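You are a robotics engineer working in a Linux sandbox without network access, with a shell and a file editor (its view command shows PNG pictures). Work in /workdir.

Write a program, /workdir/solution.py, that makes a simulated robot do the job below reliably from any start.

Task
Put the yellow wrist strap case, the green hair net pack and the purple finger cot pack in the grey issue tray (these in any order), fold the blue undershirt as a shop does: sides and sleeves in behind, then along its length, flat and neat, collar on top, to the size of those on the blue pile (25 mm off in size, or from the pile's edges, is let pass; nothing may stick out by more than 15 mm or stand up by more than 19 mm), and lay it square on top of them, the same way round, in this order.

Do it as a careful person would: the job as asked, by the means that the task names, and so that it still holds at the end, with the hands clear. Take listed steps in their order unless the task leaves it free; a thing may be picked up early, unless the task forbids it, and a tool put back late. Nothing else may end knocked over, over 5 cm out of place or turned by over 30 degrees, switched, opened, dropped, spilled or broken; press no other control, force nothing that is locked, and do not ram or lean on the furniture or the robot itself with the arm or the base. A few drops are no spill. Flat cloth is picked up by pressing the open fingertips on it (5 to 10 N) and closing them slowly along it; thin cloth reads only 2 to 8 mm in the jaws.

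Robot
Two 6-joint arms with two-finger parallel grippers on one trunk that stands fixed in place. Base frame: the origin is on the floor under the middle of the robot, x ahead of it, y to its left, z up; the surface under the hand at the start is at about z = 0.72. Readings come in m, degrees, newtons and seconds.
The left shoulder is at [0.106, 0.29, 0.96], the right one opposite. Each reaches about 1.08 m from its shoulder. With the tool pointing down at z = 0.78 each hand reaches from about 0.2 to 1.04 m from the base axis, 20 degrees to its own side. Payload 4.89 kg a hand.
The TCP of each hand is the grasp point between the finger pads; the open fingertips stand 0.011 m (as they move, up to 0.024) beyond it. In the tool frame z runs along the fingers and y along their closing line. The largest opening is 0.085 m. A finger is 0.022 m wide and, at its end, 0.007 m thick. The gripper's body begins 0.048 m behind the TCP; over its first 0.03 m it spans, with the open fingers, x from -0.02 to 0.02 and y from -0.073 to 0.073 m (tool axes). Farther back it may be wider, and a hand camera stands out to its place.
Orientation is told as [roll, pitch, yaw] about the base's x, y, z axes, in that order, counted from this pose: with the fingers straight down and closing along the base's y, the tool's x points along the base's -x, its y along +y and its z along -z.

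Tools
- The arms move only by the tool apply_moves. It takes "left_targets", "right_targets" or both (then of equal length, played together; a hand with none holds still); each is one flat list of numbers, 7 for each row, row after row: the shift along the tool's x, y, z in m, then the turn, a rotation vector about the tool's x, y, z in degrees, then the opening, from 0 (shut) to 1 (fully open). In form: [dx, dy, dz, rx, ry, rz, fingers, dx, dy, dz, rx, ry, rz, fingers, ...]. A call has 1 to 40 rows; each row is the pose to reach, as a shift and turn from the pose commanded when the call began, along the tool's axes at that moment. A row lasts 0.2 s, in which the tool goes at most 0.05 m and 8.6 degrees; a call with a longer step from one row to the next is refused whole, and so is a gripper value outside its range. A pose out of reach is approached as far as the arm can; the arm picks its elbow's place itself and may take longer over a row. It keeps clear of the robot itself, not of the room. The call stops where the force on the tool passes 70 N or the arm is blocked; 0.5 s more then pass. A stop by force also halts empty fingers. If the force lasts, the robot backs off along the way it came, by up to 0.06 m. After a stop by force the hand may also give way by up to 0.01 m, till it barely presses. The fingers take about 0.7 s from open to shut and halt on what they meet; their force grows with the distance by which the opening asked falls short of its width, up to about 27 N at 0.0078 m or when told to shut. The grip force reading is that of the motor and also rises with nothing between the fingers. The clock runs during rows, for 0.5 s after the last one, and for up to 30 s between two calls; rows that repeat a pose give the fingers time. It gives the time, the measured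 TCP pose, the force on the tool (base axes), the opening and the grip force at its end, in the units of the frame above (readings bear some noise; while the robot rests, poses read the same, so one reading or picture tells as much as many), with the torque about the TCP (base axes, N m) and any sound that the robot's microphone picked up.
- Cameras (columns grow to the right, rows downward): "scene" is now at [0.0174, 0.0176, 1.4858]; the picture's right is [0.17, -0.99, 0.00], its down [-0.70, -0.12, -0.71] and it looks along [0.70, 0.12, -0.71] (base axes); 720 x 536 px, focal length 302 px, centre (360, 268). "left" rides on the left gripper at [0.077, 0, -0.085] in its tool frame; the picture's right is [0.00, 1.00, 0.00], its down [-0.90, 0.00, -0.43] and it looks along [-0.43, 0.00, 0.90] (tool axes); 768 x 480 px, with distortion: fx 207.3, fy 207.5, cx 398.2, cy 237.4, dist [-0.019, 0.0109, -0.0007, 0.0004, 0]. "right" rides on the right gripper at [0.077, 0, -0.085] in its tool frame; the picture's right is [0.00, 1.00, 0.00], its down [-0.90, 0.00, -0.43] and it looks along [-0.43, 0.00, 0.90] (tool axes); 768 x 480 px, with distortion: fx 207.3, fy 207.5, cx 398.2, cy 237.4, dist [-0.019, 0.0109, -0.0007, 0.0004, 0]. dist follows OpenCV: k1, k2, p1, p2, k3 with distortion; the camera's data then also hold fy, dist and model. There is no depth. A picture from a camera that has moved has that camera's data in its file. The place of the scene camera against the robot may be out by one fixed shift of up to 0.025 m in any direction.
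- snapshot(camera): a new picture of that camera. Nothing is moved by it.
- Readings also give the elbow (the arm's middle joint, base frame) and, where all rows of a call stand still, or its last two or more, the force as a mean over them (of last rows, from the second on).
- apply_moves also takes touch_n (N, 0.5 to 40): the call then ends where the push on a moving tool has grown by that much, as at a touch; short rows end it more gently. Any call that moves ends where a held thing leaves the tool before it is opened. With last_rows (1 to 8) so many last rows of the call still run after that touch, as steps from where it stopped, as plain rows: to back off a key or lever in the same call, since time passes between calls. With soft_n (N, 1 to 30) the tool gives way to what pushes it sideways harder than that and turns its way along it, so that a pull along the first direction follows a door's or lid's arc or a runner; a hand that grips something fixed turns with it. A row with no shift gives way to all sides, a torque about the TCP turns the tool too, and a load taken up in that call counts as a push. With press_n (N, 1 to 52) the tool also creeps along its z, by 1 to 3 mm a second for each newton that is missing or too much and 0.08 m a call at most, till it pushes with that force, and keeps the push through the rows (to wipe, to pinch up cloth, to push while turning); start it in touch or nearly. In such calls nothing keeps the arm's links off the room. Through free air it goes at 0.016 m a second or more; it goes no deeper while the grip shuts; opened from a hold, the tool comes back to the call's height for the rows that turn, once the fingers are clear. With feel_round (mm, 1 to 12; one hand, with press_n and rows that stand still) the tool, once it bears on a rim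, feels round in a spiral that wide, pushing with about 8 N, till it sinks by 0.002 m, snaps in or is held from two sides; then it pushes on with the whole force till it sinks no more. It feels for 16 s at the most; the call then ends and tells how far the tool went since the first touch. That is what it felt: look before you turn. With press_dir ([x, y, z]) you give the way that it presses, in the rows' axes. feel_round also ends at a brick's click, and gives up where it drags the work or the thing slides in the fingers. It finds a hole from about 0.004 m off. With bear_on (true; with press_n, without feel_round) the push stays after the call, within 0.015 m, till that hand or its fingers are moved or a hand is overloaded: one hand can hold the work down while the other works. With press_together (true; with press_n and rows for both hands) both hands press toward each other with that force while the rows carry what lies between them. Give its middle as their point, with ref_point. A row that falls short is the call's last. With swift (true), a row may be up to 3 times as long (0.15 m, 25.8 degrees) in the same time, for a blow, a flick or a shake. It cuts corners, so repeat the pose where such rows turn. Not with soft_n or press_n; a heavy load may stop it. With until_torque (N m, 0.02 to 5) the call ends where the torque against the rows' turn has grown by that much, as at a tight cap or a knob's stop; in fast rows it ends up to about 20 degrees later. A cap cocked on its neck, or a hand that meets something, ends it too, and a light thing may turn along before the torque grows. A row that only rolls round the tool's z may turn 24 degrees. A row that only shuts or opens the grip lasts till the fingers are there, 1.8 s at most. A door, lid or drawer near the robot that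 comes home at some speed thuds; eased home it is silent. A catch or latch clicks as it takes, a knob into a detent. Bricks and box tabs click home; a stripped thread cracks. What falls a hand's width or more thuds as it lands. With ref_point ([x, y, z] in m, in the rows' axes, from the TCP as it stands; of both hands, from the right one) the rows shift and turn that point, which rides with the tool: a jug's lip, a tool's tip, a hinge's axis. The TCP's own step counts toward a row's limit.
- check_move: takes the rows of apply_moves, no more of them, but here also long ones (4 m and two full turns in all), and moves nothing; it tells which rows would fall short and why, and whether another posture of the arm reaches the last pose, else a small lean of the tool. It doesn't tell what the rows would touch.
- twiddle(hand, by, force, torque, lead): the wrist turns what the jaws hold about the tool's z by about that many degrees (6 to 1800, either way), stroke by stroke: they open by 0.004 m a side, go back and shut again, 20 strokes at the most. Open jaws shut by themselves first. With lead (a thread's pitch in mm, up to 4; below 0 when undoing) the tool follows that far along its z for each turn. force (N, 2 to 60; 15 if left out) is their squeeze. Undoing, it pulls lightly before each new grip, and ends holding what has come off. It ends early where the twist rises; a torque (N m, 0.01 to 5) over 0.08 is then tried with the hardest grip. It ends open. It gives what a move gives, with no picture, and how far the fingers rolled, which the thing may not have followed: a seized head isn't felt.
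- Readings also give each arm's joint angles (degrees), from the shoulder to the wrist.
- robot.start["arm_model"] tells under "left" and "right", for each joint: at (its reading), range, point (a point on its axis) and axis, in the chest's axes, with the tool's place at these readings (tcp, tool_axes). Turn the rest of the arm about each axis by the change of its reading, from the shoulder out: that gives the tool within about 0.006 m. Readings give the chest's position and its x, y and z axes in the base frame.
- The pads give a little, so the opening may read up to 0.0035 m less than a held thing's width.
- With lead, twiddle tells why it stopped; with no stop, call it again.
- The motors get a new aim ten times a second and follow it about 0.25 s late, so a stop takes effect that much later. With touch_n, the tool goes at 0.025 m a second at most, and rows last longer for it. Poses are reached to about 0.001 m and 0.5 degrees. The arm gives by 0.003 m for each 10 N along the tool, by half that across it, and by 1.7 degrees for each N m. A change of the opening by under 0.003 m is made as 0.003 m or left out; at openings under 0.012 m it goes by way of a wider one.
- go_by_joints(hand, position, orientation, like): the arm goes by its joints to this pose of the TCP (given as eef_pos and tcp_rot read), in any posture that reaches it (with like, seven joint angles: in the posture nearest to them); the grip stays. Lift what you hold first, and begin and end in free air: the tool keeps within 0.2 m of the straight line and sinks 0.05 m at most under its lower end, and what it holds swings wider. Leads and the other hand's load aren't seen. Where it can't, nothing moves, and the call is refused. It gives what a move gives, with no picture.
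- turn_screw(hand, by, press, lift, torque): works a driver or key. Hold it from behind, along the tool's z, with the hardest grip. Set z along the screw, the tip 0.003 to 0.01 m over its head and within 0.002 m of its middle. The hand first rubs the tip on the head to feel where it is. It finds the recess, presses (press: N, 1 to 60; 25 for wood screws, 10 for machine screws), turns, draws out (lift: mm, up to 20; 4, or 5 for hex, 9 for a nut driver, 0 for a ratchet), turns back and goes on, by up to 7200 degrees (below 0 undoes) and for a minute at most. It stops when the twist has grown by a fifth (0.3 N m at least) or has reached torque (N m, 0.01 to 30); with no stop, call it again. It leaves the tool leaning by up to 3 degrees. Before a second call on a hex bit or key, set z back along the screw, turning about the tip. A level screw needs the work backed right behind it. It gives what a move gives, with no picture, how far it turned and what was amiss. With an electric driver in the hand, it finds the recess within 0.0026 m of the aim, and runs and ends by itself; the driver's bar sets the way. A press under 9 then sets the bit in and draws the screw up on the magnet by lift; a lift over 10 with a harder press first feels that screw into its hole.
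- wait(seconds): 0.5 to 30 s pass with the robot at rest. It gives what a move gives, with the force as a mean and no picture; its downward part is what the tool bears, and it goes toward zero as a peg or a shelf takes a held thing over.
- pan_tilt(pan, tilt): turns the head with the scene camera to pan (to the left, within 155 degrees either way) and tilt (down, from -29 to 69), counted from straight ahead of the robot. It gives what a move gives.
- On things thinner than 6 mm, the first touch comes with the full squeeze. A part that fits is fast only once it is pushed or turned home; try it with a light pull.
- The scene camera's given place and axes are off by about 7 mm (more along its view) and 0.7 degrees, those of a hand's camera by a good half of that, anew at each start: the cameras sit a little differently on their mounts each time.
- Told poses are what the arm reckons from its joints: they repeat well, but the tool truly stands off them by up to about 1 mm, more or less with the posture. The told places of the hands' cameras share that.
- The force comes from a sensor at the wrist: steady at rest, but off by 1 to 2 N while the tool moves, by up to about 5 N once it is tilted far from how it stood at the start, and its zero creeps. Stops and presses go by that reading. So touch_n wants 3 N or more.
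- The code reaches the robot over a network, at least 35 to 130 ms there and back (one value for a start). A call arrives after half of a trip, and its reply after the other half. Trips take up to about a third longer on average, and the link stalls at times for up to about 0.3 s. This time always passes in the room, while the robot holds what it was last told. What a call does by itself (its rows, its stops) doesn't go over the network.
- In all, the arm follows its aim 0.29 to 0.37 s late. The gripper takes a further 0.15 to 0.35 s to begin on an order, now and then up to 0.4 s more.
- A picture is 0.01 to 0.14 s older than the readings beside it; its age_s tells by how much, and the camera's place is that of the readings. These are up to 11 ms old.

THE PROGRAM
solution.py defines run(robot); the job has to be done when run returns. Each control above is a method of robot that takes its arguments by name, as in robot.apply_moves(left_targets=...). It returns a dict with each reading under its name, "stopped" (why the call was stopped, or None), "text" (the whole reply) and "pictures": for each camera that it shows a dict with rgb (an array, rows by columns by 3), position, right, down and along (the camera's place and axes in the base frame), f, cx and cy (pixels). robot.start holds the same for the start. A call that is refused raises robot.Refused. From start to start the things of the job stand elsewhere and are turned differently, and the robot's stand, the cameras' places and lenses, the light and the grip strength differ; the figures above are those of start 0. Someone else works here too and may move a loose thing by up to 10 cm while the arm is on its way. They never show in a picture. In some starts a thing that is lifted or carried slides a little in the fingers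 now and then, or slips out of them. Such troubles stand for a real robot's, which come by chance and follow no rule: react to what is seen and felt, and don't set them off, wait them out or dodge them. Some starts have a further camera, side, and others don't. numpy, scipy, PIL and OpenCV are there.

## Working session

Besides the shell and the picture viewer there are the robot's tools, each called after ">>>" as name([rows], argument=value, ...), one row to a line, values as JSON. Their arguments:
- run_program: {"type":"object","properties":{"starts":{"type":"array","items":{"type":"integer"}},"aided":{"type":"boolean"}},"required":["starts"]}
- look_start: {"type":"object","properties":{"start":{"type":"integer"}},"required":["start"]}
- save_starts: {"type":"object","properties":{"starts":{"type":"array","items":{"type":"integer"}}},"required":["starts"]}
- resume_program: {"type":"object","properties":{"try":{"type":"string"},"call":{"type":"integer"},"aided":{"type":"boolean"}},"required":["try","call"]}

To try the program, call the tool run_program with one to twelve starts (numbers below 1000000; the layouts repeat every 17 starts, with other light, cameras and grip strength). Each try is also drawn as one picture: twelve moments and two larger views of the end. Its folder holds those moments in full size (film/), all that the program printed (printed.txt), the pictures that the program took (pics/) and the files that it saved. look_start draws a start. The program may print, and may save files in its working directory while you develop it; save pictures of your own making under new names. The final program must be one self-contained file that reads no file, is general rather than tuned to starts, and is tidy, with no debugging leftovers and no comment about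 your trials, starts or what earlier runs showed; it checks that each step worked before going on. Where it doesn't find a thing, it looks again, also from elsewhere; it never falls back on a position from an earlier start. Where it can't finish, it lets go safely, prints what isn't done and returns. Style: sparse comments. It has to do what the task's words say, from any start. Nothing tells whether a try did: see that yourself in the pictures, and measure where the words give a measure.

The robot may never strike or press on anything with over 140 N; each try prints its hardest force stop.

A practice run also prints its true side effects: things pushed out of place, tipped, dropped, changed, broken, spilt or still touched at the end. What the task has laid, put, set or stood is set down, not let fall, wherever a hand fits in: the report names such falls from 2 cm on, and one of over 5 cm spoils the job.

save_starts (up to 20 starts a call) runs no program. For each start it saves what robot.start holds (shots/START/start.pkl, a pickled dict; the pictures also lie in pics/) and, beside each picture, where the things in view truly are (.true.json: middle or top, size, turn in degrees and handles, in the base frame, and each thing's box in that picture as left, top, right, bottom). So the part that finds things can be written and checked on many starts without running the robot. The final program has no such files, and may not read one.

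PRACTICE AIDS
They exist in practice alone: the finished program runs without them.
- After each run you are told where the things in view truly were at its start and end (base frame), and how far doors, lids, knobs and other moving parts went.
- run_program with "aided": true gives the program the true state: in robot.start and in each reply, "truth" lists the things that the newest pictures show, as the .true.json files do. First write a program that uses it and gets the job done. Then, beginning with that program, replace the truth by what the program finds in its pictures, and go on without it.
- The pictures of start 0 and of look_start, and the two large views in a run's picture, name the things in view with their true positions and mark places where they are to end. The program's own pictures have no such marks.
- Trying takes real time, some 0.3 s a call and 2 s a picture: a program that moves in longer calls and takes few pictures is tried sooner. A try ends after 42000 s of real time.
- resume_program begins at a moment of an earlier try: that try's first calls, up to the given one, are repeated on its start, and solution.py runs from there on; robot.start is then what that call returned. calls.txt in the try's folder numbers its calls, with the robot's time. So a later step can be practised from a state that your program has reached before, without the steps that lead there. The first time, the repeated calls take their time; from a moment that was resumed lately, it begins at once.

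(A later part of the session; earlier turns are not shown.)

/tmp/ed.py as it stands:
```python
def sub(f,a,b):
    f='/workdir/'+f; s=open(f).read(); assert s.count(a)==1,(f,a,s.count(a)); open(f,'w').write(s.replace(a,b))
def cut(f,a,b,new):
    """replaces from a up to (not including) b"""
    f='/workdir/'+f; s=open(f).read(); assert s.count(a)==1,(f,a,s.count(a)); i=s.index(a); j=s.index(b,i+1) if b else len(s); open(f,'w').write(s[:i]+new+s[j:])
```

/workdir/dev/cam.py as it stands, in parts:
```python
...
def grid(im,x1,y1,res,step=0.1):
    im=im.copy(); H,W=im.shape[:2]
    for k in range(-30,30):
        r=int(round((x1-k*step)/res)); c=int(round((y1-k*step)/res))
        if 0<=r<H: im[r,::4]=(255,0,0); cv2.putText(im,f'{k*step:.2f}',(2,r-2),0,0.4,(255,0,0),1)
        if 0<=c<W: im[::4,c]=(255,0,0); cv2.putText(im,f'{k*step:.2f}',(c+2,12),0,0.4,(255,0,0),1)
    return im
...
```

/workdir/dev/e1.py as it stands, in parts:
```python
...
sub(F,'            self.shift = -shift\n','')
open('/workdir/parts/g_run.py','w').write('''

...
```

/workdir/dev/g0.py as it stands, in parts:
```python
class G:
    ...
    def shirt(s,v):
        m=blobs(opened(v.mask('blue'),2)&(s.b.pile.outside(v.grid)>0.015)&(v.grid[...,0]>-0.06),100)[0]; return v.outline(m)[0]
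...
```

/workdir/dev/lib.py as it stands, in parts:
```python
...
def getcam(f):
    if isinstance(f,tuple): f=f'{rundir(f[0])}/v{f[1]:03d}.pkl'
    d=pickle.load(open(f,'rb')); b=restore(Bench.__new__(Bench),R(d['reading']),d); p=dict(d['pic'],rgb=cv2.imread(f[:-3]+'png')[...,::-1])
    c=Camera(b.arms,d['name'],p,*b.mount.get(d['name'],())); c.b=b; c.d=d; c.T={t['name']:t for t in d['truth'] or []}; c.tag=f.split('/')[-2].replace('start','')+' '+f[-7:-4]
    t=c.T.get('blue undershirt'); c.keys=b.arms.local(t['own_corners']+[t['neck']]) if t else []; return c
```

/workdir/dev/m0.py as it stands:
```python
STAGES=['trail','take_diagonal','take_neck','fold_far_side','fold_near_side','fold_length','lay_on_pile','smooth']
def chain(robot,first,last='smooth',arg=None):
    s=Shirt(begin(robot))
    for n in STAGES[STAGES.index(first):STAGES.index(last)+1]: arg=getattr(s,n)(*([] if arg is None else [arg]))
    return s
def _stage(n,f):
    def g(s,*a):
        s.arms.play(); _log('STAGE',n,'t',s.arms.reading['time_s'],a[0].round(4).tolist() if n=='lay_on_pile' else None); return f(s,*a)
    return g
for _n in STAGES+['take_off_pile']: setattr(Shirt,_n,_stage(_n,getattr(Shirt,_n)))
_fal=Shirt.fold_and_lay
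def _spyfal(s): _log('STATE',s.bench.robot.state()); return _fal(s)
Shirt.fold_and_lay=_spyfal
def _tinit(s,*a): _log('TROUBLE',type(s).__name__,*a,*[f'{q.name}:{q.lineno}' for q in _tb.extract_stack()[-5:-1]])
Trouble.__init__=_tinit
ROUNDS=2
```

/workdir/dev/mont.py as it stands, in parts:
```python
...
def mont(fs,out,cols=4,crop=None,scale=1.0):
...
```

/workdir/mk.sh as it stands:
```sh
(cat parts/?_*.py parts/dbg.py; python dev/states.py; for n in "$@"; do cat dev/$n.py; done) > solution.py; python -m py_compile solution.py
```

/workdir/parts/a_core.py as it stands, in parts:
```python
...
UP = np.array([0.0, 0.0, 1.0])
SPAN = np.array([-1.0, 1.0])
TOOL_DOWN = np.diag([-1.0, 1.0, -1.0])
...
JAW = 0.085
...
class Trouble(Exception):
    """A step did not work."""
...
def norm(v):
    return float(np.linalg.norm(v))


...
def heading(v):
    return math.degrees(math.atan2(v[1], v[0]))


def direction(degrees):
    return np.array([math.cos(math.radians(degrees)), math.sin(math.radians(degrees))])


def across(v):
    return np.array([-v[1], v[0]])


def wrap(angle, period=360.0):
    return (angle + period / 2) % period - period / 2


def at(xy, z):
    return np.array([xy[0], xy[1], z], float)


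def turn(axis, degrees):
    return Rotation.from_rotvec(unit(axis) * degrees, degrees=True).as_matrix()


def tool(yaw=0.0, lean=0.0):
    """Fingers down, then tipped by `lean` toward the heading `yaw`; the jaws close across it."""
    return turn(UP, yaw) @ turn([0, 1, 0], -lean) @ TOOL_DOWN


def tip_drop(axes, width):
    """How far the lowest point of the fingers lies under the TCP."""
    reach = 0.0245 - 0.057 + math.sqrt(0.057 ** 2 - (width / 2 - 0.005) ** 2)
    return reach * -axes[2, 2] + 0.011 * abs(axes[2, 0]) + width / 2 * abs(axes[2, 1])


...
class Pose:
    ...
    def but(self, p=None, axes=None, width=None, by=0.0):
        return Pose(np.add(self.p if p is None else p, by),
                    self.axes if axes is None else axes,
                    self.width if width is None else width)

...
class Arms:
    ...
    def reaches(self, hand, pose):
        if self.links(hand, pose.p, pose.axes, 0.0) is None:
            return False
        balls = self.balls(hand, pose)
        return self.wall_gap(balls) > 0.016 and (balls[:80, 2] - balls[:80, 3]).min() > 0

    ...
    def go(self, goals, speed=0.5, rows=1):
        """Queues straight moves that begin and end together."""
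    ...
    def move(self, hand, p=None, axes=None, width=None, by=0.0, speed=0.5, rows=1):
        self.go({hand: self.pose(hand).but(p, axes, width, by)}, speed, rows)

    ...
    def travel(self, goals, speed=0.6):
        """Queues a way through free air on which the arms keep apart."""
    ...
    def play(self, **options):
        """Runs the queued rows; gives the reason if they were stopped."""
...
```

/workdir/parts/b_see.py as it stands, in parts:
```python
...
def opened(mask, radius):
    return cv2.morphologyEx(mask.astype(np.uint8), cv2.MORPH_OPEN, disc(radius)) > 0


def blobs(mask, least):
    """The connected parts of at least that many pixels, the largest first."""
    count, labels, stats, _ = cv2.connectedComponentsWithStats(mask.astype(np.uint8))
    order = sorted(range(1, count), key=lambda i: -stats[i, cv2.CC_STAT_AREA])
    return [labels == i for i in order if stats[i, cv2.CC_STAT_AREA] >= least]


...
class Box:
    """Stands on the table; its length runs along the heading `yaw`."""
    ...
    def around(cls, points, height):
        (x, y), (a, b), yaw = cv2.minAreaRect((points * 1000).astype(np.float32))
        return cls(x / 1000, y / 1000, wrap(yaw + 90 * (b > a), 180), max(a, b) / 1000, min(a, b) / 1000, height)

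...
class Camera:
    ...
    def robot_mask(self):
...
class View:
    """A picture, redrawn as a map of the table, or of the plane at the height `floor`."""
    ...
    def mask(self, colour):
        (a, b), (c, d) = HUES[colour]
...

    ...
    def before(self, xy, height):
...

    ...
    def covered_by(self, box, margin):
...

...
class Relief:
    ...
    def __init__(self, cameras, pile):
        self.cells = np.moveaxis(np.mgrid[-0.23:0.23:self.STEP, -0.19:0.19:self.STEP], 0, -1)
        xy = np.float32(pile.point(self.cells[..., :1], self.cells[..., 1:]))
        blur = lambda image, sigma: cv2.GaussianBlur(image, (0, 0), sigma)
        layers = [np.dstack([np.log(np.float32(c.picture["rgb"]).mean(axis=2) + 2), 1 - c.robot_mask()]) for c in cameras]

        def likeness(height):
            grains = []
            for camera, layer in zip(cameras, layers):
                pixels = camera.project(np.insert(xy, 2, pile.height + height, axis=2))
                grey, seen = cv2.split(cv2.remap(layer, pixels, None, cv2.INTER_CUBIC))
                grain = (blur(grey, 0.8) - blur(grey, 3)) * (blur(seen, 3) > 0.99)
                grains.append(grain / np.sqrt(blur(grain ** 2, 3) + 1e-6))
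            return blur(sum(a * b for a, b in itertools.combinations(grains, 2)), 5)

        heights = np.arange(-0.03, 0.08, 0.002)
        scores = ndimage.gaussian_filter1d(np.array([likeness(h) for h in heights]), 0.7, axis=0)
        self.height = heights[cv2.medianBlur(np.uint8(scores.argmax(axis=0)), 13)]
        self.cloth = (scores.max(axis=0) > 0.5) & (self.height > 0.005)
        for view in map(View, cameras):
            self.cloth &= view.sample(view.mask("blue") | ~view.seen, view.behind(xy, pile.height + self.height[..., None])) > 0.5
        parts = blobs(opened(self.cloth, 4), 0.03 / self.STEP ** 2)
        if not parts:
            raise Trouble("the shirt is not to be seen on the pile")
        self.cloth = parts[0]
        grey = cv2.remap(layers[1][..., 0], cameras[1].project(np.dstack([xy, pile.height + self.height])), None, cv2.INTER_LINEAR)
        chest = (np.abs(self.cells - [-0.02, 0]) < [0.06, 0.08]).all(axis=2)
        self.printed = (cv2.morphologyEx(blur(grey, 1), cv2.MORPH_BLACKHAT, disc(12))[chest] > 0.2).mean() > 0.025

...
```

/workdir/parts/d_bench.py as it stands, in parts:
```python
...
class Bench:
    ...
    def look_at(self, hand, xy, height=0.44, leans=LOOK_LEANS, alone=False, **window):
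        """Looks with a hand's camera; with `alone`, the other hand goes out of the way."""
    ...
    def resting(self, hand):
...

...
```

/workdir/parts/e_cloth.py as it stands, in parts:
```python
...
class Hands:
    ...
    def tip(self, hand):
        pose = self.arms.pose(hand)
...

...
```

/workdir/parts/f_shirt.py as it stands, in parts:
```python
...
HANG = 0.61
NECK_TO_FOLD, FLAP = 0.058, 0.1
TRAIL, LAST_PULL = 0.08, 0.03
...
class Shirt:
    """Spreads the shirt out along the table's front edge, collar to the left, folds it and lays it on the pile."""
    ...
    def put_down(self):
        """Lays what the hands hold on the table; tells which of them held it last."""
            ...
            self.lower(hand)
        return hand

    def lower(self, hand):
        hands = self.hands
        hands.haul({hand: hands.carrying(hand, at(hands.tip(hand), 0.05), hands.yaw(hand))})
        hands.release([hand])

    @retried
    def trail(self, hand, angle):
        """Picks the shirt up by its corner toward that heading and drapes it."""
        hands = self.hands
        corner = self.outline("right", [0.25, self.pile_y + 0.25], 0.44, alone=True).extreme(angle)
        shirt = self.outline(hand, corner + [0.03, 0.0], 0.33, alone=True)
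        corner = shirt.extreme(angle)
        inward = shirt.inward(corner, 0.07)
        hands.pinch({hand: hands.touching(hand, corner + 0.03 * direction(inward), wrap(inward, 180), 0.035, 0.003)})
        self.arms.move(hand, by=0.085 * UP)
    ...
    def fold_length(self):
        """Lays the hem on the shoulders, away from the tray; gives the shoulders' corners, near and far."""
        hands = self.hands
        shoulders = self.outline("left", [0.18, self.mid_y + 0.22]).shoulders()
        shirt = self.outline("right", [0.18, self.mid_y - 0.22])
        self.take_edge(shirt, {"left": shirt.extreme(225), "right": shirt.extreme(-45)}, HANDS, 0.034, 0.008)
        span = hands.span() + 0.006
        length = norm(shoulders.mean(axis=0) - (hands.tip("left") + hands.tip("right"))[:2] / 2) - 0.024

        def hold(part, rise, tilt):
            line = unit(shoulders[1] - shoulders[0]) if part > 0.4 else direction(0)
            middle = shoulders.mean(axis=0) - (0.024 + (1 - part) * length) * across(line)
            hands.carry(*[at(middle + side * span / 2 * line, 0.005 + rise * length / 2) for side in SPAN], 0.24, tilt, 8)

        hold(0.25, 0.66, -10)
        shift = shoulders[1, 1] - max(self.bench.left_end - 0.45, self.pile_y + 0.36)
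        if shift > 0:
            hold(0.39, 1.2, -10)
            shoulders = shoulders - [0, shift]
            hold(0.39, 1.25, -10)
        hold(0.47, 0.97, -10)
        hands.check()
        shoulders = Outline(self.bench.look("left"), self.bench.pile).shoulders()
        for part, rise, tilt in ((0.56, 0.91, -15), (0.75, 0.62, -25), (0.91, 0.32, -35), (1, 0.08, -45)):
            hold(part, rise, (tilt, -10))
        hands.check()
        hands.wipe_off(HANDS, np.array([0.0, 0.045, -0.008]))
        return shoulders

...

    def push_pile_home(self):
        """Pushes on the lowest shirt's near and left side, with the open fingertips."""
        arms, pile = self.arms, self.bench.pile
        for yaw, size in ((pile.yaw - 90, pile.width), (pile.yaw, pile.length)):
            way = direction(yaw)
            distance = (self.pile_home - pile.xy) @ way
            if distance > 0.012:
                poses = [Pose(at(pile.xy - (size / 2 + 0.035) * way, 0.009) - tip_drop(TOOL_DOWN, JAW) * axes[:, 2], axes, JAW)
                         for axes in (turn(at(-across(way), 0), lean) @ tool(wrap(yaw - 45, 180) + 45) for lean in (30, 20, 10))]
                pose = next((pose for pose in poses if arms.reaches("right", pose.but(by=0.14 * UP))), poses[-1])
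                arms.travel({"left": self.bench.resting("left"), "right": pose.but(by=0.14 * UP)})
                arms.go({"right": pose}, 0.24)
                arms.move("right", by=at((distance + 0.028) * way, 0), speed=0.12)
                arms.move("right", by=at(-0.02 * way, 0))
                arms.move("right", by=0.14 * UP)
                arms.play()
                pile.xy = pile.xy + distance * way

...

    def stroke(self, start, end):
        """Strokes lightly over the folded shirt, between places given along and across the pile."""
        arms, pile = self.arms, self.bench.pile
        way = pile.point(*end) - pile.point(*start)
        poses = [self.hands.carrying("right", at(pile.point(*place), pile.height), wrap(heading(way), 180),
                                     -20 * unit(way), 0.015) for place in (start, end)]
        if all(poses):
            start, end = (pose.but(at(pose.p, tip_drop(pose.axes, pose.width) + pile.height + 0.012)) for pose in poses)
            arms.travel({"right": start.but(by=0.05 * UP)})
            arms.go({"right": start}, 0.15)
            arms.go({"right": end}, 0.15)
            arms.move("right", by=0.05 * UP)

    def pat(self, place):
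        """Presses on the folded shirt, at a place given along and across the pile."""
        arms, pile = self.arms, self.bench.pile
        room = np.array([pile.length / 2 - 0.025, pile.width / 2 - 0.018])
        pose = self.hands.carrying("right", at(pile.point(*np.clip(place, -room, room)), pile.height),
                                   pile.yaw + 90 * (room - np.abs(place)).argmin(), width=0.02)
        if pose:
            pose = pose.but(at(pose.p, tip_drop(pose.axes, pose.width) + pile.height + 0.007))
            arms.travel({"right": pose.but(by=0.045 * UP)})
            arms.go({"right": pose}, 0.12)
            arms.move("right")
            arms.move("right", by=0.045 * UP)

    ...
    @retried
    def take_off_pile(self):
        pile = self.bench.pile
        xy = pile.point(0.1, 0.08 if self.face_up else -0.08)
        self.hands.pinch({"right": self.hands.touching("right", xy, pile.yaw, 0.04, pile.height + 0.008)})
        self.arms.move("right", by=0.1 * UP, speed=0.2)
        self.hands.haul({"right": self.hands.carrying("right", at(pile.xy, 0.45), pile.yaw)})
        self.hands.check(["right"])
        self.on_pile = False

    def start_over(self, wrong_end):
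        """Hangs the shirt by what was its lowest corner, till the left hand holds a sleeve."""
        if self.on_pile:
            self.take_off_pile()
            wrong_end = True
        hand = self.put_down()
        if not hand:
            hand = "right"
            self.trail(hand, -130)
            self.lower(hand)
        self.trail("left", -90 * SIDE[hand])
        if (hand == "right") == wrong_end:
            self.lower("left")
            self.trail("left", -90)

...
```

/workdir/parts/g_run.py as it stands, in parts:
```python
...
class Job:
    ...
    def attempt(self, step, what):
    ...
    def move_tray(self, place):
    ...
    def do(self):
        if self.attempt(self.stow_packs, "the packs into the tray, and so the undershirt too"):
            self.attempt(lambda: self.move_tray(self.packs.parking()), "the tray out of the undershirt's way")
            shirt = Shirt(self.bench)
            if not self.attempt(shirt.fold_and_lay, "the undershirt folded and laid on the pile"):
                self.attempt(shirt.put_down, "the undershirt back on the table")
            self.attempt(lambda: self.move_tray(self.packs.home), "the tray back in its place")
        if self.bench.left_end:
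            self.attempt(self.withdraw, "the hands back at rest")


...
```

View /workdir/v/a.png

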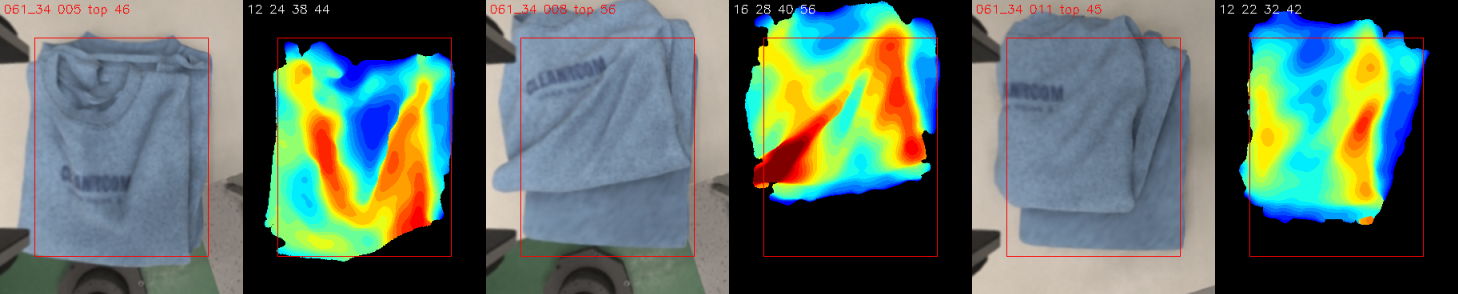

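```bash
cd /workdir; ls runs | tail -40 | tr '\n' ' '; cd dev; cat fin.py cmp.py; nproc; free -g | head -2
```

```text
031_start21 032_start21 033_start21 034_start21 035_start21 036_start18 036_start38 037_start18 037_start38 038_start18 038_start38 039_start24 039_start38 040_start35 040_start41 041_start17 041_start29 042_start29 043_start17 044_start29 045_start17 046_start29 047_start29 048_start29 049_start34 049_start36 049_start37 049_start39 050_start36 051_start36 052_start36 053_start36 054_start34 055_start34 056_start34 057_start34 058_start34 059_start34 060_start34 061_start34 """fin.py run[,run] [last]: reliefs"""
from lib import *
import re
ims=[]
for r in sys.argv[1].split(','):
  K=re.findall(r'SURVEY (\d+)',open(rundir(r)+'/log.txt').read())
  for k in ([K[0],K[-1]][:len(K)] if sys.argv[2:] else K):
    cams=[getcam((r,int(k)-i)) for i in (2,1,0)]; c=cams[1]; p=c.b.pile; t0=time.time()
    try: R_=Relief(cams,p)
    except Trouble as e: print(r,k,e); continue
    Z=R_.height; xy=p.point(R_.cells[...,:1],R_.cells[...,1:]); a=np.uint8(cv2.remap(c.rgb,c.project(np.insert(xy,2,p.height+0.012,axis=2)),None,1).clip(0,255))[::-1,::-1,::-1].copy()
    im=cv2.applyColorMap(np.uint8((Z/0.05).clip(0,1)*255),cv2.COLORMAP_JET); im[~R_.cloth]=0; im=im[::-1,::-1].copy(); q=np.percentile(Z[~grown(~R_.cloth,4)],[10,50,90,100])*1000
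    for i in (a,im): cv2.rectangle(i,*[tuple(int(v/R_.STEP) for v in (0.19+s*p.width/2,0.23+s*p.length/2)) for s in (-1,1)],(0,0,255),1)
    t=c.T.get('blue undershirt'); cv2.putText(a,c.tag+(' top %d'%((t['top_z']-0.779)*1000+.5) if t else ''),(4,16),0,0.5,(0,0,255),1); cv2.putText(im,'%d %d %d %d'%tuple(q.round()),(4,16),0,0.5,(255,255,255),1); ims+=[a,im]
    print(r,k,'out near,right / far,left',((R_.bounds()*SPAN[:,None]-[p.length/2,p.width/2])*1000).round().tolist(),'%.1fs'%(time.time()-t0))
mont(ims,'/workdir/v/a.png',6 if len(ims)%8 else 8,scale=0.8 if len(ims)%8 else 0.7)
"""cmp.py runs: spread, strip and packet of each run"""
from lib import *
import re
ims=[]
for r in sys.argv[1].split(','):
    txt=open(rundir(r)+'/log.txt').read()
    for st,i in (('fold_near_side',0),('fold_length',0),('fold_length',1),('lay_on_pile',1)):
        k=re.findall(r'snap v(\d+)',txt.split('STAGE '+st)[1]) if 'STAGE '+st in txt else []
        if len(k)<=i: ims.append(np.zeros((9,9,3),np.uint8)); continue
        c=getcam((r,int(k[i]))); y=c.b.pile.corners()[:,1].max(); n=c.keys[4] if len(c.keys) else [0.16,y+0.45]
        if st=='lay_on_pile': v=View(c,x=(n[0]-0.19,n[0]+0.19),y=(n[1]-0.42,n[1]+0.08),step=0.00125,floor=0.012)
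        elif i: v=View(c,x=(-0.02,0.36),y=(y,y+0.5),step=0.00125,floor=0.006)
        else: v=View(c,x=(-0.05,0.55),y=(y,y+0.8))
        ims.append(show(v,[],c.tag,pts=[v.behind(p[:2],p[2]-c.eye[2]+v.eye[2]) for p in c.keys]))
mont(ims,'/workdir/v/b.png',4,scale=0.9)
2
               total        used        free      shared  buff/cache   available
Mem:               3           0           3           0           0           3
```

```bash
cd /workdir/dev; python fin.py 048_29,049_37,049_34,055_34,060_34 last
```

```text
048_29 5 out near,right / far,left [[-6.0, 12.0], [-10.0, -8.0]] 1.3s
048_29 14 out near,right / far,left [[-6.0, 13.0], [-8.0, -6.0]] 1.1s
049_37 56 out near,right / far,left [[-7.0, 10.0], [-16.0, 16.0]] 1.0s
049_37 62 out near,right / far,left [[-6.0, 9.0], [-14.0, 20.0]] 1.1s
049_34 52 out near,right / far,left [[-7.0, 7.0], [-3.0, 7.0]] 1.1s
049_34 55 out near,right / far,left [[-6.0, 7.0], [-2.0, 7.0]] 1.1s
055_34 9 out near,right / far,left [[-4.0, 3.0], [-12.0, 4.0]] 1.1s
060_34 12 out near,right / far,left [[-1.0, 4.0], [-10.0, 11.0]] 1.1s
```

View /workdir/v/a.png

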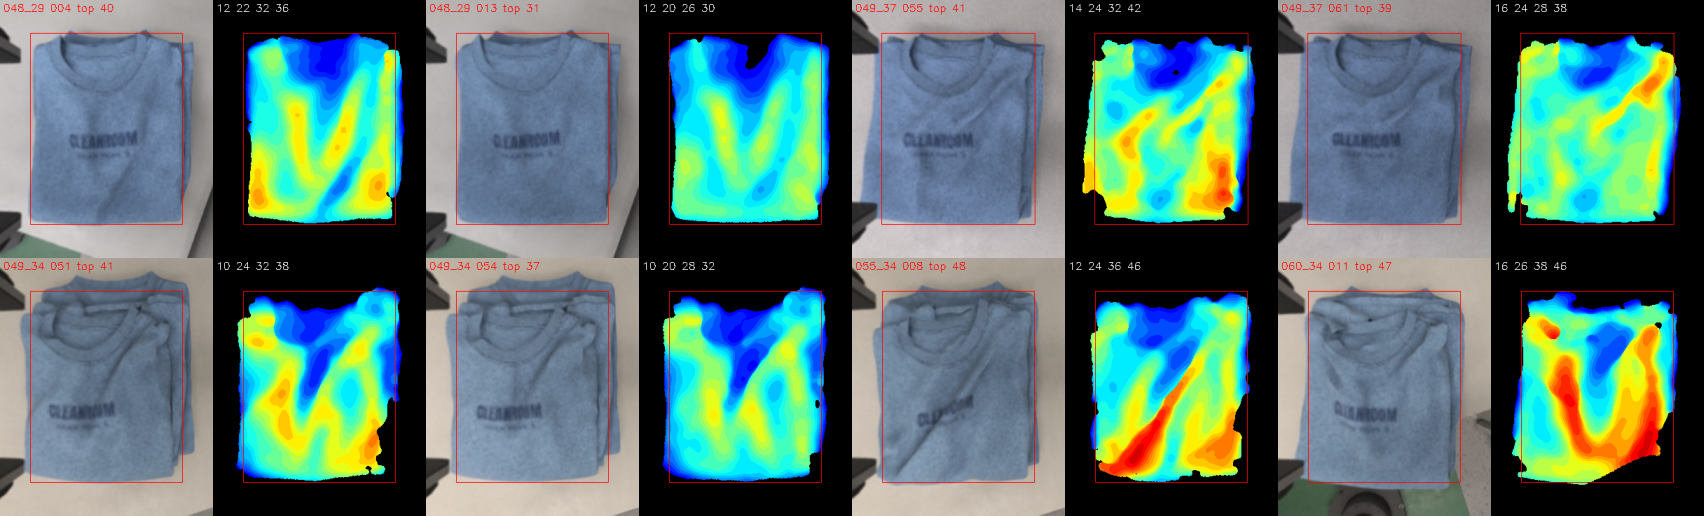

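```bash
cd /workdir/dev; python cmp.py 049_34,049_37; for r in 049_start34 049_start37; do sed -n '/STAGE fold_length/,/STAGE smooth/p' ../runs/$r/log.txt | cut -c1-210; done
```

```text
STAGE fold_length t 216.6 None
#89 [1129s t=218.6] 6 |l [0.125,0.31,0.329] F[0.6,-0.3,0.1] w0.0851 |r [0.158,-0.218,0.124] F[-1.7,-1.4,0.0] w0.0353 
  snap v045 left [[0.219, -0.189, 0.007], [0.132, -0.23, 0.017], [0.229, 0.299, 0.02], [0.075, 0.312, 0.006], [0.171, 0.426, 0.002]] top 0.753
#90 [1132s t=221.0] 7 |l [0.125,0.31,0.329] F[0.3,-0.4,-0.1] w0.0851 |r [0.125,-0.13,0.33] F[0.5,0.3,0.0] w0.0851 
  snap v046 right [[0.219, -0.189, 0.007], [0.132, -0.23, 0.017], [0.229, 0.299, 0.02], [0.075, 0.312, 0.006], [0.171, 0.426, 0.002]] top 0.753
#91 [1163s t=225.5] 17 |l [0.076,-0.212,0.027] F[0.7,-1.4,5.1] w0.0034 |r [0.3,-0.194,0.095] F[-0.1,0.0,-0.2] w0.0498 
#92 [1220s t=229.7] 17 |l [0.078,-0.198,0.036] F[1.0,-0.4,0.7] w0.003 |r [0.299,-0.183,0.027] F[-1.3,0.0,2.9] w0.0057 
#93 [1290s t=235.3] 24 |l [0.049,-0.201,0.307] F[0.2,-0.7,-0.3] w0.003 |r [0.268,-0.203,0.309] F[0.4,-1.0,0.6] w0.0053 
  snap v047 left [[0.201, -0.173, 0.264], [0.092, -0.211, 0.301], [0.245, 0.025, 0.02], [0.092, 0.047, 0.006], [0.195, 0.157, 0.002]] top 1.033
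#94 [1332s t=238.4] 10 |l [0.077,0.146,0.045] F[0.3,-0.9,-1.5] w0.003 |r [0.283,0.121,0.051] F[0.7,0.6,0.3] w0.0053 
#95 [1364s t=240.6] 4 |l [0.073,0.175,0.122] F[0.2,-0.8,-1.8] w0.0353 |r [0.266,0.13,0.136] F[1.4,1.0,-0.7] w0.0353 
STAGE lay_on_pile t 240.6 [[0.0493, 0.1548], [0.3225, 0.1359]]
#96 [1371s t=243.0] 7 |l [0.049,0.331,0.33] F[0.8,-0.2,-0.5] w0.0851 |r [0.316,-0.503,0.37] F[0.6,1.1,-0.4] w0.0851 
  snap v048 right [[0.21, 0.118, 0.012], [0.12, 0.162, 0.012], [0.245, 0.04, 0.014], [0.092, 0.057, 0.005], [0.193, 0.167, 0.002]] top 0.766
#97 [1373s t=244.8] 4 |l [0.17,0.005,0.329] F[0.5,-0.3,-0.3] w0.0851 |r [0.038,-0.561,0.33] F[0.9,0.9,0.3] w0.0851 
  snap v049 left [[0.21, 0.118, 0.012], [0.12, 0.162, 0.012], [0.245, 0.04, 0.014], [0.092, 0.057, 0.005], [0.193, 0.167, 0.002]] top 0.766
#98 [1427s t=250.6] 19 |l [0.3,0.12,0.029] F[-0.1,1.0,5.2] w0.011 |r [0.068,0.151,0.099] F[0.9,1.5,0.1] w0.0619 
#99 [1503s t=254.8] 17 |l [0.299,0.105,0.038] F[-1.1,-0.7,5.5] w0.0106 |r [0.07,0.134,0.031] F[2.2,2.9,5.0] w0.0072 
#100 [1600s t=260.8] 25 |l [0.055,-0.175,0.397] F[-0.2,-2.3,-1.5] w0.0103 |r [-0.008,-0.377,0.399] F[-0.1,2.6,-1.2] w0.0065 
#101 [1649s t=263.9] 11 |l [0.312,-0.26,0.101] F[0.1,-2.7,-0.4] w0.0103 |r [0.271,-0.465,0.108] F[-1.7,0.7,0.3] w0.0061 
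#102 [1725s t=267.9] 12 |l [0.292,-0.236,0.176] F[0.8,-1.3,-1.1] w0.0353 |r [0.39,-0.643,0.101] F[0.4,3.2,-0.4] w0.0061 
#103 [1769s t=270.6] 8 |l [0.292,-0.236,0.177] F[1.0,-1.5,-1.2] w0.0353 |r [0.396,-0.663,0.168] F[2.2,3.2,-1.4] w0.03 
STAGE smooth t 270.6 None
STAGE fold_length t 225.6 None
#93 [1174s t=227.6] 6 |l [0.125,0.227,0.329] F[-0.8,0.7,-0.1] w0.0853 |r [0.165,-0.307,0.123] F[1.6,-0.7,-0.2] w0.0349 
  snap v049 left [[0.216, -0.32, 0.008], [0.128, -0.306, 0.017], [0.225, 0.225, 0.02], [0.088, 0.217, 0.005], [0.171, 0.343, 0.002]] top 0.743
#94 [1177s t=230.0] 7 |l [0.125,0.227,0.329] F[-0.4,0.3,0.0] w0.0853 |r [0.124,-0.213,0.329] F[0.5,-0.8,-1.1] w0.0848 
  snap v050 right [[0.216, -0.32, 0.008], [0.128, -0.306, 0.017], [0.225, 0.225, 0.02], [0.088, 0.217, 0.005], [0.171, 0.343, 0.002]] top 0.743
#95 [1204s t=234.3] 17 |l [0.071,-0.306,0.028] F[-0.8,-0.4,0.9] w0.0032 |r [0.286,-0.313,0.092] F[0.3,-1.0,-1.4] w0.054 
#96 [1260s t=238.4] 17 |l [0.078,-0.294,0.037] F[-1.1,0.4,1.0] w0.0032 |r [0.286,-0.3,0.025] F[0.6,-1.7,4.6] w0.0041 
#97 [1332s t=243.7] 23 |l [0.054,-0.208,0.32] F[-0.4,0.2,1.0] w0.0032 |r [0.263,-0.209,0.317] F[0.1,-0.1,-0.3] w0.0036 
  snap v051 left [[0.19, -0.231, 0.305], [0.096, -0.197, 0.285], [0.209, 0.012, 0.02], [0.072, 0.003, 0.005], [0.155, 0.132, 0.002]] top 1.039
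#98 [1379s t=246.8] 11 |l [0.041,0.11,0.047] F[-1.0,0.7,2.7] w0.0032 |r [0.243,0.105,0.047] F[-1.7,-1.7,-1.1] w0.0032 
#99 [1410s t=249.1] 4 |l [0.036,0.138,0.124] F[-1.6,0.6,2.4] w0.0351 |r [0.232,0.124,0.13] F[-1.3,-1.1,-1.0] w0.0351 
STAGE lay_on_pile t 249.1 [[0.0079, 0.1195], [0.283, 0.1178]]
#100 [1415s t=251.2] 7 |l [0.087,0.328,0.33] F[-0.5,0.2,0.8] w0.0853 |r [0.34,-0.548,0.369] F[0.4,-1.0,-1.1] w0.0853 
  snap v052 right [[0.172, 0.122, 0.004], [0.075, 0.103, 0.005], [0.211, 0.023, 0.014], [0.073, 0.01, 0.005], [0.156, 0.138, 0.002]] top 0.767
#101 [1417s t=253.8] 4 |l [0.131,-0.022,0.33] F[-0.4,0.3,0.5] w0.0853 |r [0.081,-0.569,0.33] F[1.0,-0.7,-1.3] w0.0853 
  snap v053 left [[0.172, 0.122, 0.004], [0.075, 0.103, 0.005], [0.211, 0.023, 0.014], [0.073, 0.01, 0.005], [0.156, 0.138, 0.002]] top 0.767
#102 [1452s t=258.9] 19 |l [0.262,0.099,0.029] F[0.1,1.4,8.1] w0.0071 |r [0.026,0.113,0.097] F[-0.5,-0.5,-1.0] w0.0556 
#103 [1534s t=263.0] 17 |l [0.262,0.083,0.037] F[-1.1,-0.2,5.2] w0.0069 |r [0.025,0.1,0.028] F[-0.2,0.4,4.2] w0.0076 
#104 [1633s t=269.1] 26 |l [0.004,-0.337,0.407] F[0.0,-1.7,1.1] w0.0069 |r [0.012,-0.56,0.406] F[-0.7,2.0,-1.5] w0.0064 
#105 [1690s t=272.4] 11 |l [0.292,-0.328,0.101] F[-1.5,-0.8,2.2] w0.0069 |r [0.312,-0.551,0.106] F[-0.1,0.6,-0.3] w0.0064 
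#106 [1770s t=275.9] 11 |l [0.277,-0.299,0.175] F[-1.4,1.0,2.9] w0.0349 |r [0.461,-0.656,0.102] F[-2.9,0.4,0.5] w0.0064 
#107 [1806s t=278.7] 8 |l [0.277,-0.299,0.175] F[-1.1,0.9,2.5] w0.0349 |r [0.492,-0.661,0.186] F[-0.5,-0.6,-2.1] w0.03 
STAGE smooth t 278.7 None
STAGE fold_length t 452.7 None
#168 [3248s t=454.4] 4 |l [0.124,0.227,0.332] F[-1.0,-0.1,1.4] w0.0853 |r [0.043,-0.298,0.122] F[1.1,-1.5,-1.0] w0.0349 
  snap v074 left [[0.177, -0.359, 0.012], [0.01, -0.277, 0.019], [0.315, 0.073, 0.016], [0.114, 0.022, 0.011], [0.27, 0.315, 0.004]] top 0.768
#169 [3251s t=456.9] 8 |l [0.125,0.227,0.331] F[-0.3,-0.3,0.3] w0.0853 |r [0.125,-0.213,0.33] F[-0.8,-0.6,-1.0] w0.0853 
  snap v075 right [[0.177, -0.359, 0.012], [0.01, -0.277, 0.019], [0.315, 0.073, 0.016], [0.114, 0.022, 0.011], [0.27, 0.315, 0.004]] top 0.768
TROUBLE Trouble the right hand cannot get at the corner at [ 0.25 -0.35] attempt:1045 fold_length:1425 take_edge:1415 scooping:1173
#170 [3253s t=458.8] 4 |l [0.407,0.397,0.285] F[-1.3,-0.1,0.7] w0.0853 |r [0.125,-0.214,0.33] F[0.2,-0.8,-0.5] w0.0853 
  snap v076 left [[0.177, -0.359, 0.012], [0.01, -0.277, 0.019], [0.315, 0.073, 0.016], [0.114, 0.022, 0.011], [0.27, 0.315, 0.004]] top 0.768
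#171 [3254s t=460.6] 4 |l [0.584,0.363,0.069] F[-1.4,-0.0,1.6] w0.028 |r [0.125,-0.214,0.33] F[0.1,-0.3,-0.8] w0.0853 
#172 [3255s t=462.5] 1 touch_n=5 |l [0.583,0.363,0.039] F[-1.1,0.1,1.5] w0.028 
#173 [3257s t=464.0] 1 |l [0.583,0.363,0.039] F[-1.7,0.1,1.5] w0.0028 
#174 [3261s t=467.9] 13 |l [0.392,0.276,0.1] F[-1.3,0.6,1.6] w0.028 
#175 [3262s t=469.5] 4 |l [0.463,0.295,0.231] F[0.1,-0.1,0.4] w0.0848 |r [0.125,-0.214,0.33] F[-0.6,-0.4,-0.8] w0.0853 
  snap v077 left [[0.177, -0.359, 0.012], [0.01, -0.277, 0.019], [0.315, 0.073, 0.016], [0.114, 0.022, 0.011], [0.27, 0.315, 0.004]] top 0.768
#176 [3264s t=472.4] 5 |l [0.089,0.329,0.33] F[-0.3,-0.5,0.6] w0.0848 |r [0.083,-0.568,0.332] F[-0.8,-0.0,-1.5] w0.0853 
#177 [3265s t=474.3] 2 |l [0.088,0.329,0.331] F[0.0,-0.4,0.6] w0.0848 |r [0.082,-0.569,0.332] F[-0.2,-0.4,-0.8] w0.0853 
```

View /workdir/v/b.png

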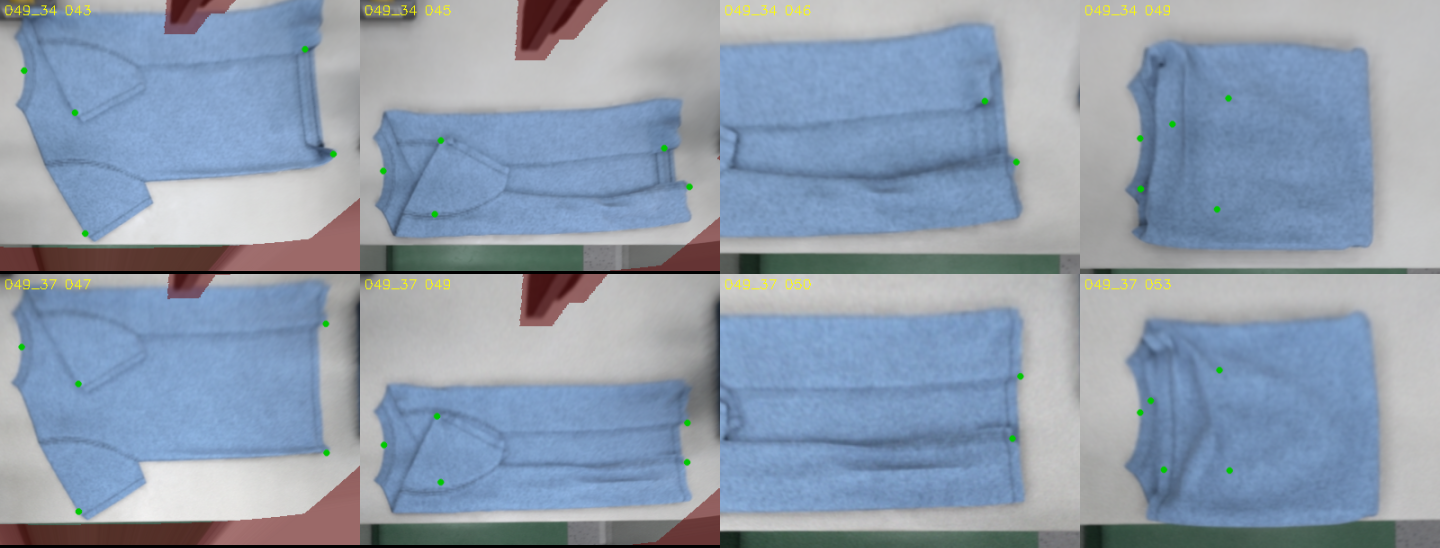

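```bash
cd /workdir/dev; cat lib.py | head -60; cat > /tmp/t.py <<'E'
import sys; sys.path.insert(0,'/workdir/dev')
from lib import *
ims=[]
for k in (4,5,6):
    c=getcam(('061_34',k)); m=c.robot_mask(); a=np.uint8(c.rgb.clip(0,255))[...,::-1].copy(); a[m>0]=a[m>0]*0.5+np.array([0,0,120]); ims.append(a)
mont(ims,'/workdir/v/a.png',3,scale=0.75)
E
python /tmp/t.py
```

```text
import glob,pickle,json,time,sys
from mont import mont
exec(''.join(open(f).read() for f in sorted(glob.glob('/workdir/parts/?_*.py'))))
def start(s): return pickle.load(open(f'/workdir/shots/{s}/start.pkl','rb'))
def truth(s): return {t['name']:t for c in ('left','right','scene') for t in json.load(open(f'/workdir/shots/{s}/pics/000_{c}.true.json'))['things']}
def R(st): return type('R',(),{'start':st})
def show(v,polys=(),label='',mask=None,scale=1,pts=()):
    im=(v.rgb*190).clip(0,255).astype(np.uint8)[...,::-1].copy(); im[~v.seen]=im[~v.seen]//2+np.uint8([0,0,50])
    if mask is not None: im[mask&grown(~mask,1)]=(0,255,255)
    im=cv2.resize(im,None,fx=scale,fy=scale,interpolation=cv2.INTER_AREA if scale<1 else cv2.INTER_CUBIC); c=lambda p:((((np.array(p)-v.corner)/v.step+0.5)*scale-0.5)*8).astype(np.int32)
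    for p in polys: cv2.polylines(im,[c(p)],True,(0,0,255),1,cv2.LINE_AA,3)
    for p in pts: cv2.circle(im,tuple(c(p[:2]).tolist()),24,(0,200,0),-1,cv2.LINE_AA,3)
    im=im.transpose(1,0,2)[::-1,::-1].copy()
    for i,l in enumerate(str(label).split('\n')): cv2.putText(im,l,(4,16+16*i),0,0.5,(0,255,255),1)
    return im
exec(open('/workdir/parts/dbg.py').read())
def rundir(r): return sorted(glob.glob(f'/workdir/runs/{r}*'))[-1] if '_' not in str(r) else '/workdir/runs/'+r.replace('_','_start')
def snaps(r): return sorted(glob.glob(rundir(r)+'/v???.pkl'))
def getcam(f):
    if isinstance(f,tuple): f=f'{rundir(f[0])}/v{f[1]:03d}.pkl'
    d=pickle.load(open(f,'rb')); b=restore(Bench.__new__(Bench),R(d['reading']),d); p=dict(d['pic'],rgb=cv2.imread(f[:-3]+'png')[...,::-1])
    c=Camera(b.arms,d['name'],p,*b.mount.get(d['name'],())); c.b=b; c.d=d; c.T={t['name']:t for t in d['truth'] or []}; c.tag=f.split('/')[-2].replace('start','')+' '+f[-7:-4]
    t=c.T.get('blue undershirt'); c.keys=b.arms.local(t['own_corners']+[t['neck']]) if t else []; return c
```

View /workdir/v/a.png

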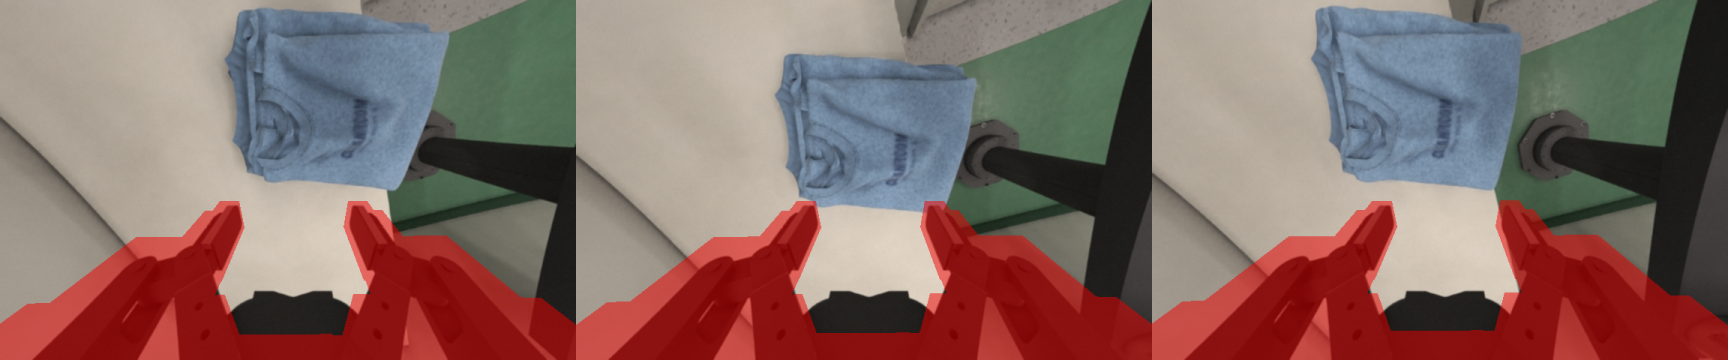

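```bash
cd /workdir; cp -r parts parts_bak_061; cp dev/ed.py /tmp/ed.py; cat > /tmp/e.py <<'E'
from ed import *
F='parts/f_shirt.py'
cut(F,'    def stroke(self','    def pat(self','')
cut(F,'    def push_pile_home(self','    @retried\n    def lay_on_pile','''    def push_pile(self, yaw, size):
        """Pushes on a side of the lowest shirt with the open fingertips, along that heading."""
        arms, pile, way = self.arms, self.bench.pile, direction(yaw)
        distance = (self.pile_home - pile.xy) @ way
        if distance < 0.012:
            return
        poses = [Pose(at(pile.xy - (size / 2 + 0.035) * way, 0.009) - tip_drop(TOOL_DOWN, JAW) * axes[:, 2], axes, JAW)
                 for axes in (turn(at(-across(way), 0), lean) @ tool(wrap(yaw - 45, 180) + 45) for lean in (30, 20, 10))]
        pose = next((pose for pose in poses if arms.reaches("right", pose.but(by=0.14 * UP))), poses[-1])
        arms.travel({"left": self.bench.resting("left"), "right": pose.but(by=0.14 * UP)})
        arms.go({"right": pose}, 0.24)
        arms.move("right", by=at((distance + 0.028) * way, 0), speed=0.12)
        arms.move("right", by=at(-0.02 * way, 0))
        arms.move("right", by=0.14 * UP)
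        arms.play()
        pile.xy = pile.xy + distance * way

    def push_pile_home(self):
        pile = self.bench.pile
        for _ in range(3):
            if norm(self.pile_home - pile.xy) < 0.03:
                return
            self.push_pile(pile.yaw - 90, pile.width)
            self.push_pile(pile.yaw, pile.length)
            view = self.bench.look_at("right", pile.xy + [0.06, 0], 0.5)
            blue = ndimage.binary_fill_holes(view.mask("blue") & view.covered_by(pile, 0.06))
            for blob in blobs(opened(blue, 8), 10000)[:1]:
                pile.xy = Box.around(view.before(view.grid[blob], pile.height), pile.height).xy
        raise Trouble("the pile does not follow the hand")

''')
sub(F,'''        if self.on_pile:
            self.take_off_pile()
            wrong_end = True
        hand = self.put_down()
''','''        if self.on_pile:
            self.take_off_pile()
            wrong_end = True
        hand = self.put_down()
        self.push_pile_home()
''')
sub(F,"(hands.tip(\"left\") + hands.tip(\"right\"))[:2] / 2) - 0.024","(hands.tip(\"left\") + hands.tip(\"right\"))[:2] / 2) - HEM_GRIP")
sub(F,"(0.024 + (1 - part) * length)","(HEM_GRIP + (1 - part) * length)")
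sub(F,"NECK_TO_FOLD, FLAP = 0.058, 0.1","NECK_TO_FOLD, FLAP, HEM_GRIP = 0.058, 0.1, 0.032")
sub('parts/b_see.py','''        for view in map(View, cameras):
''','''        for view in (View(camera, *(pile.xy[:, None] + 0.4 * SPAN)) for camera in cameras):
''')
sub('parts/g_run.py','''            self.attempt(lambda: self.move_tray(self.packs.home)''','''            self.attempt(shirt.push_pile_home, "the pile back in its place")
            self.attempt(lambda: self.move_tray(self.packs.home)''')
E
cd /tmp && python e.py; cd /workdir; cat dev/ed.py; cat dev/kin.py | head -70
```

```text
def sub(f,a,b):
    f='/workdir/'+f; s=open(f).read(); assert s.count(a)==1,(f,a,s.count(a)); open(f,'w').write(s.replace(a,b))
def cut(f,a,b,new):
    """replaces from a up to (not including) b"""
    f='/workdir/'+f; s=open(f).read(); assert s.count(a)==1,(f,a,s.count(a)); i=s.index(a); j=s.index(b,i+1) if b else len(s); open(f,'w').write(s[:i]+new+s[j:])
"""kin.py [layouts] [first stage]: the shirt's moves on a kinematic dummy with recorded outlines"""
from lib import *
import os,copy,traceback
LAY=pickle.load(open('layouts.pkl','rb')); TD=TOOL_DOWN
class Dummy:
    def __init__(s,st): s.start=s.l=dict(st,stopped=None)
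    def apply_moves(s,**kw):
        l=dict(s.l)
        for h in HANDS:
            if h+'_targets' in kw:
                q=np.array(kw[h+'_targets'][-7:]); n=len(kw[h+'_targets'])//7; A=Rotation.from_euler('xyz',l[h+'_tcp_rot'],degrees=True).as_matrix()@TD
                if 'touch_n' in kw: q[:3]*=0.6
                l[h+'_eef_pos']=l[h+'_eef_pos']+A@q[:3]; l[h+'_tcp_rot']=Rotation.from_matrix(A@Rotation.from_rotvec(q[3:6],degrees=True).as_matrix()@TD).as_euler('xyz',degrees=True)
                l[h+'_gripper_width']=round(max(q[6]*0.085,0.009),4); l[h+'_wrist_force']=np.array([0,0,8.])
        l['time_s']=round(l['time_s']+0.5+0.2*n,1); s.l=l; return l
REC={}
def rec(k):
    if k not in REC: c=getcam(('038_18',k)); REC[k]=View(c),c.b.pile
    return REC[k]
def moved(k,d,cut=None):
    v,p=rec(k); v=copy.copy(v)
    if cut is not None: v.cool=np.where(v.grid[...,1]<cut,0,v.cool)
    v.cool=np.where(v.covered_by(p,0.02),0,v.cool); d=np.float32(d); v.grid=v.grid+d; v.corner=v.corner+d; v.eye=v.eye+at(d,0); return v
exec(open('m0.py').read().split('def chain')[0])
if __name__=='__main__':
  for s in eval(sys.argv[1]) if sys.argv[1:] else range(17):
    d=LAY[s]; b=restore(Bench.__new__(Bench),Dummy(start(s)),d); a=b.arms; b.tray=Packs(b).parking(); a.travel({h:b.resting(h) for h in HANDS}); a.play(); S=Shirt(b); out=[]; open('log.txt','w')
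    def look(name,**w):
        dy=[0,S.mid_y-0.011]; r=name=='right'
        if 'shift' in sys._getframe(1).f_locals: S.shift=-max(0,sys._getframe(1).f_locals['shift'])
        return {'trail':lambda:moved(22,d['heap']-LAY[1]['heap']),'take_diagonal':lambda:moved(25-r,dy),'take_neck':lambda:moved(25,dy),'fold_far_side':lambda:moved(26+r,dy),'fold_near_side':lambda:moved(28+r,dy),'fold_length':lambda:moved(30+r,[0,dy[1]+getattr(S,'shift',0)]),'lay_on_pile':lambda:moved(30,[0,dy[1]+getattr(S,'shift',0)],0.015)}[n]()
    b.look=look; b.measure_pile=lambda:None; arg=None; t0=time.time()
    for n in STAGES[STAGES.index((sys.argv+['trail']*2)[2] if len(sys.argv)>2 else 'trail'):-1]:
        try: arg=getattr(S,n)(*(['left',120] if n=='trail' else [] if arg is None else [arg])); a.play()
        except Trouble as e:
            out.append((n,[f'{q.name}:{q.lineno-OFF}' if q.name in STAGES else q.name for OFF in [sum(len(open(f).readlines()) for f in sorted(glob.glob('/workdir/parts/[a-e]_*.py')))] for q in traceback.extract_tb(e.__traceback__)[1:4]],str(e)[:45],open('log.txt').read().split('] ',1)[-1].replace('array','').replace(' ','').strip())); open('log.txt','w')
            if n in('fold_length','lay_on_pile'): break
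            b.robot.l=dict(start(s),stopped=None); a.reading=b.robot.l; a.queue={h:[] for h in HANDS}; a.set_frame(a.origin,a.frame)
    print(s,'mid %.2f'%S.mid_y,'t',a.reading['time_s'],'cpu %.0f'%(time.time()-t0),*out)
```

```bash
cd /workdir; cat > /tmp/e.py <<'E'
from ed import *
F='parts/f_shirt.py'
sub(F,'''    def take_off_pile(self):
        pile = self.bench.pile
''','''    def take_off_pile(self):
        self.push_pile_home()
        pile = self.bench.pile
''')
E
cd /tmp && python e.py; cd /workdir; cat >> dev/m0.py <<'E'
_smooth=Shirt.smooth
def _nosmooth(s):
    try: _smooth(s)
    except Trouble: pass
Shirt.smooth=_nosmooth
E
cd dev; timeout 550 python kin.py '[6,8,9,15,16,0,1,2,5,10]' 2>&1 | cut -c1-300; cd ..; sh mk.sh m0 m1
```

```text
6 mid 0.14 t 126.6 cpu 2
8 mid 0.14 t 126.8 cpu 2
9 mid 0.13 t 127.4 cpu 2
15 mid 0.19 t 123.6 cpu 2
16 mid 0.23 t 126.8 cpu 2
0 mid 0.08 t 128.6 cpu 3
1 mid 0.04 t 126.4 cpu 2
2 mid 0.18 t 128.6 cpu 2
5 mid 0.18 t 124.8 cpu 2
10 mid 0.01 t 126.4 cpu 2
```

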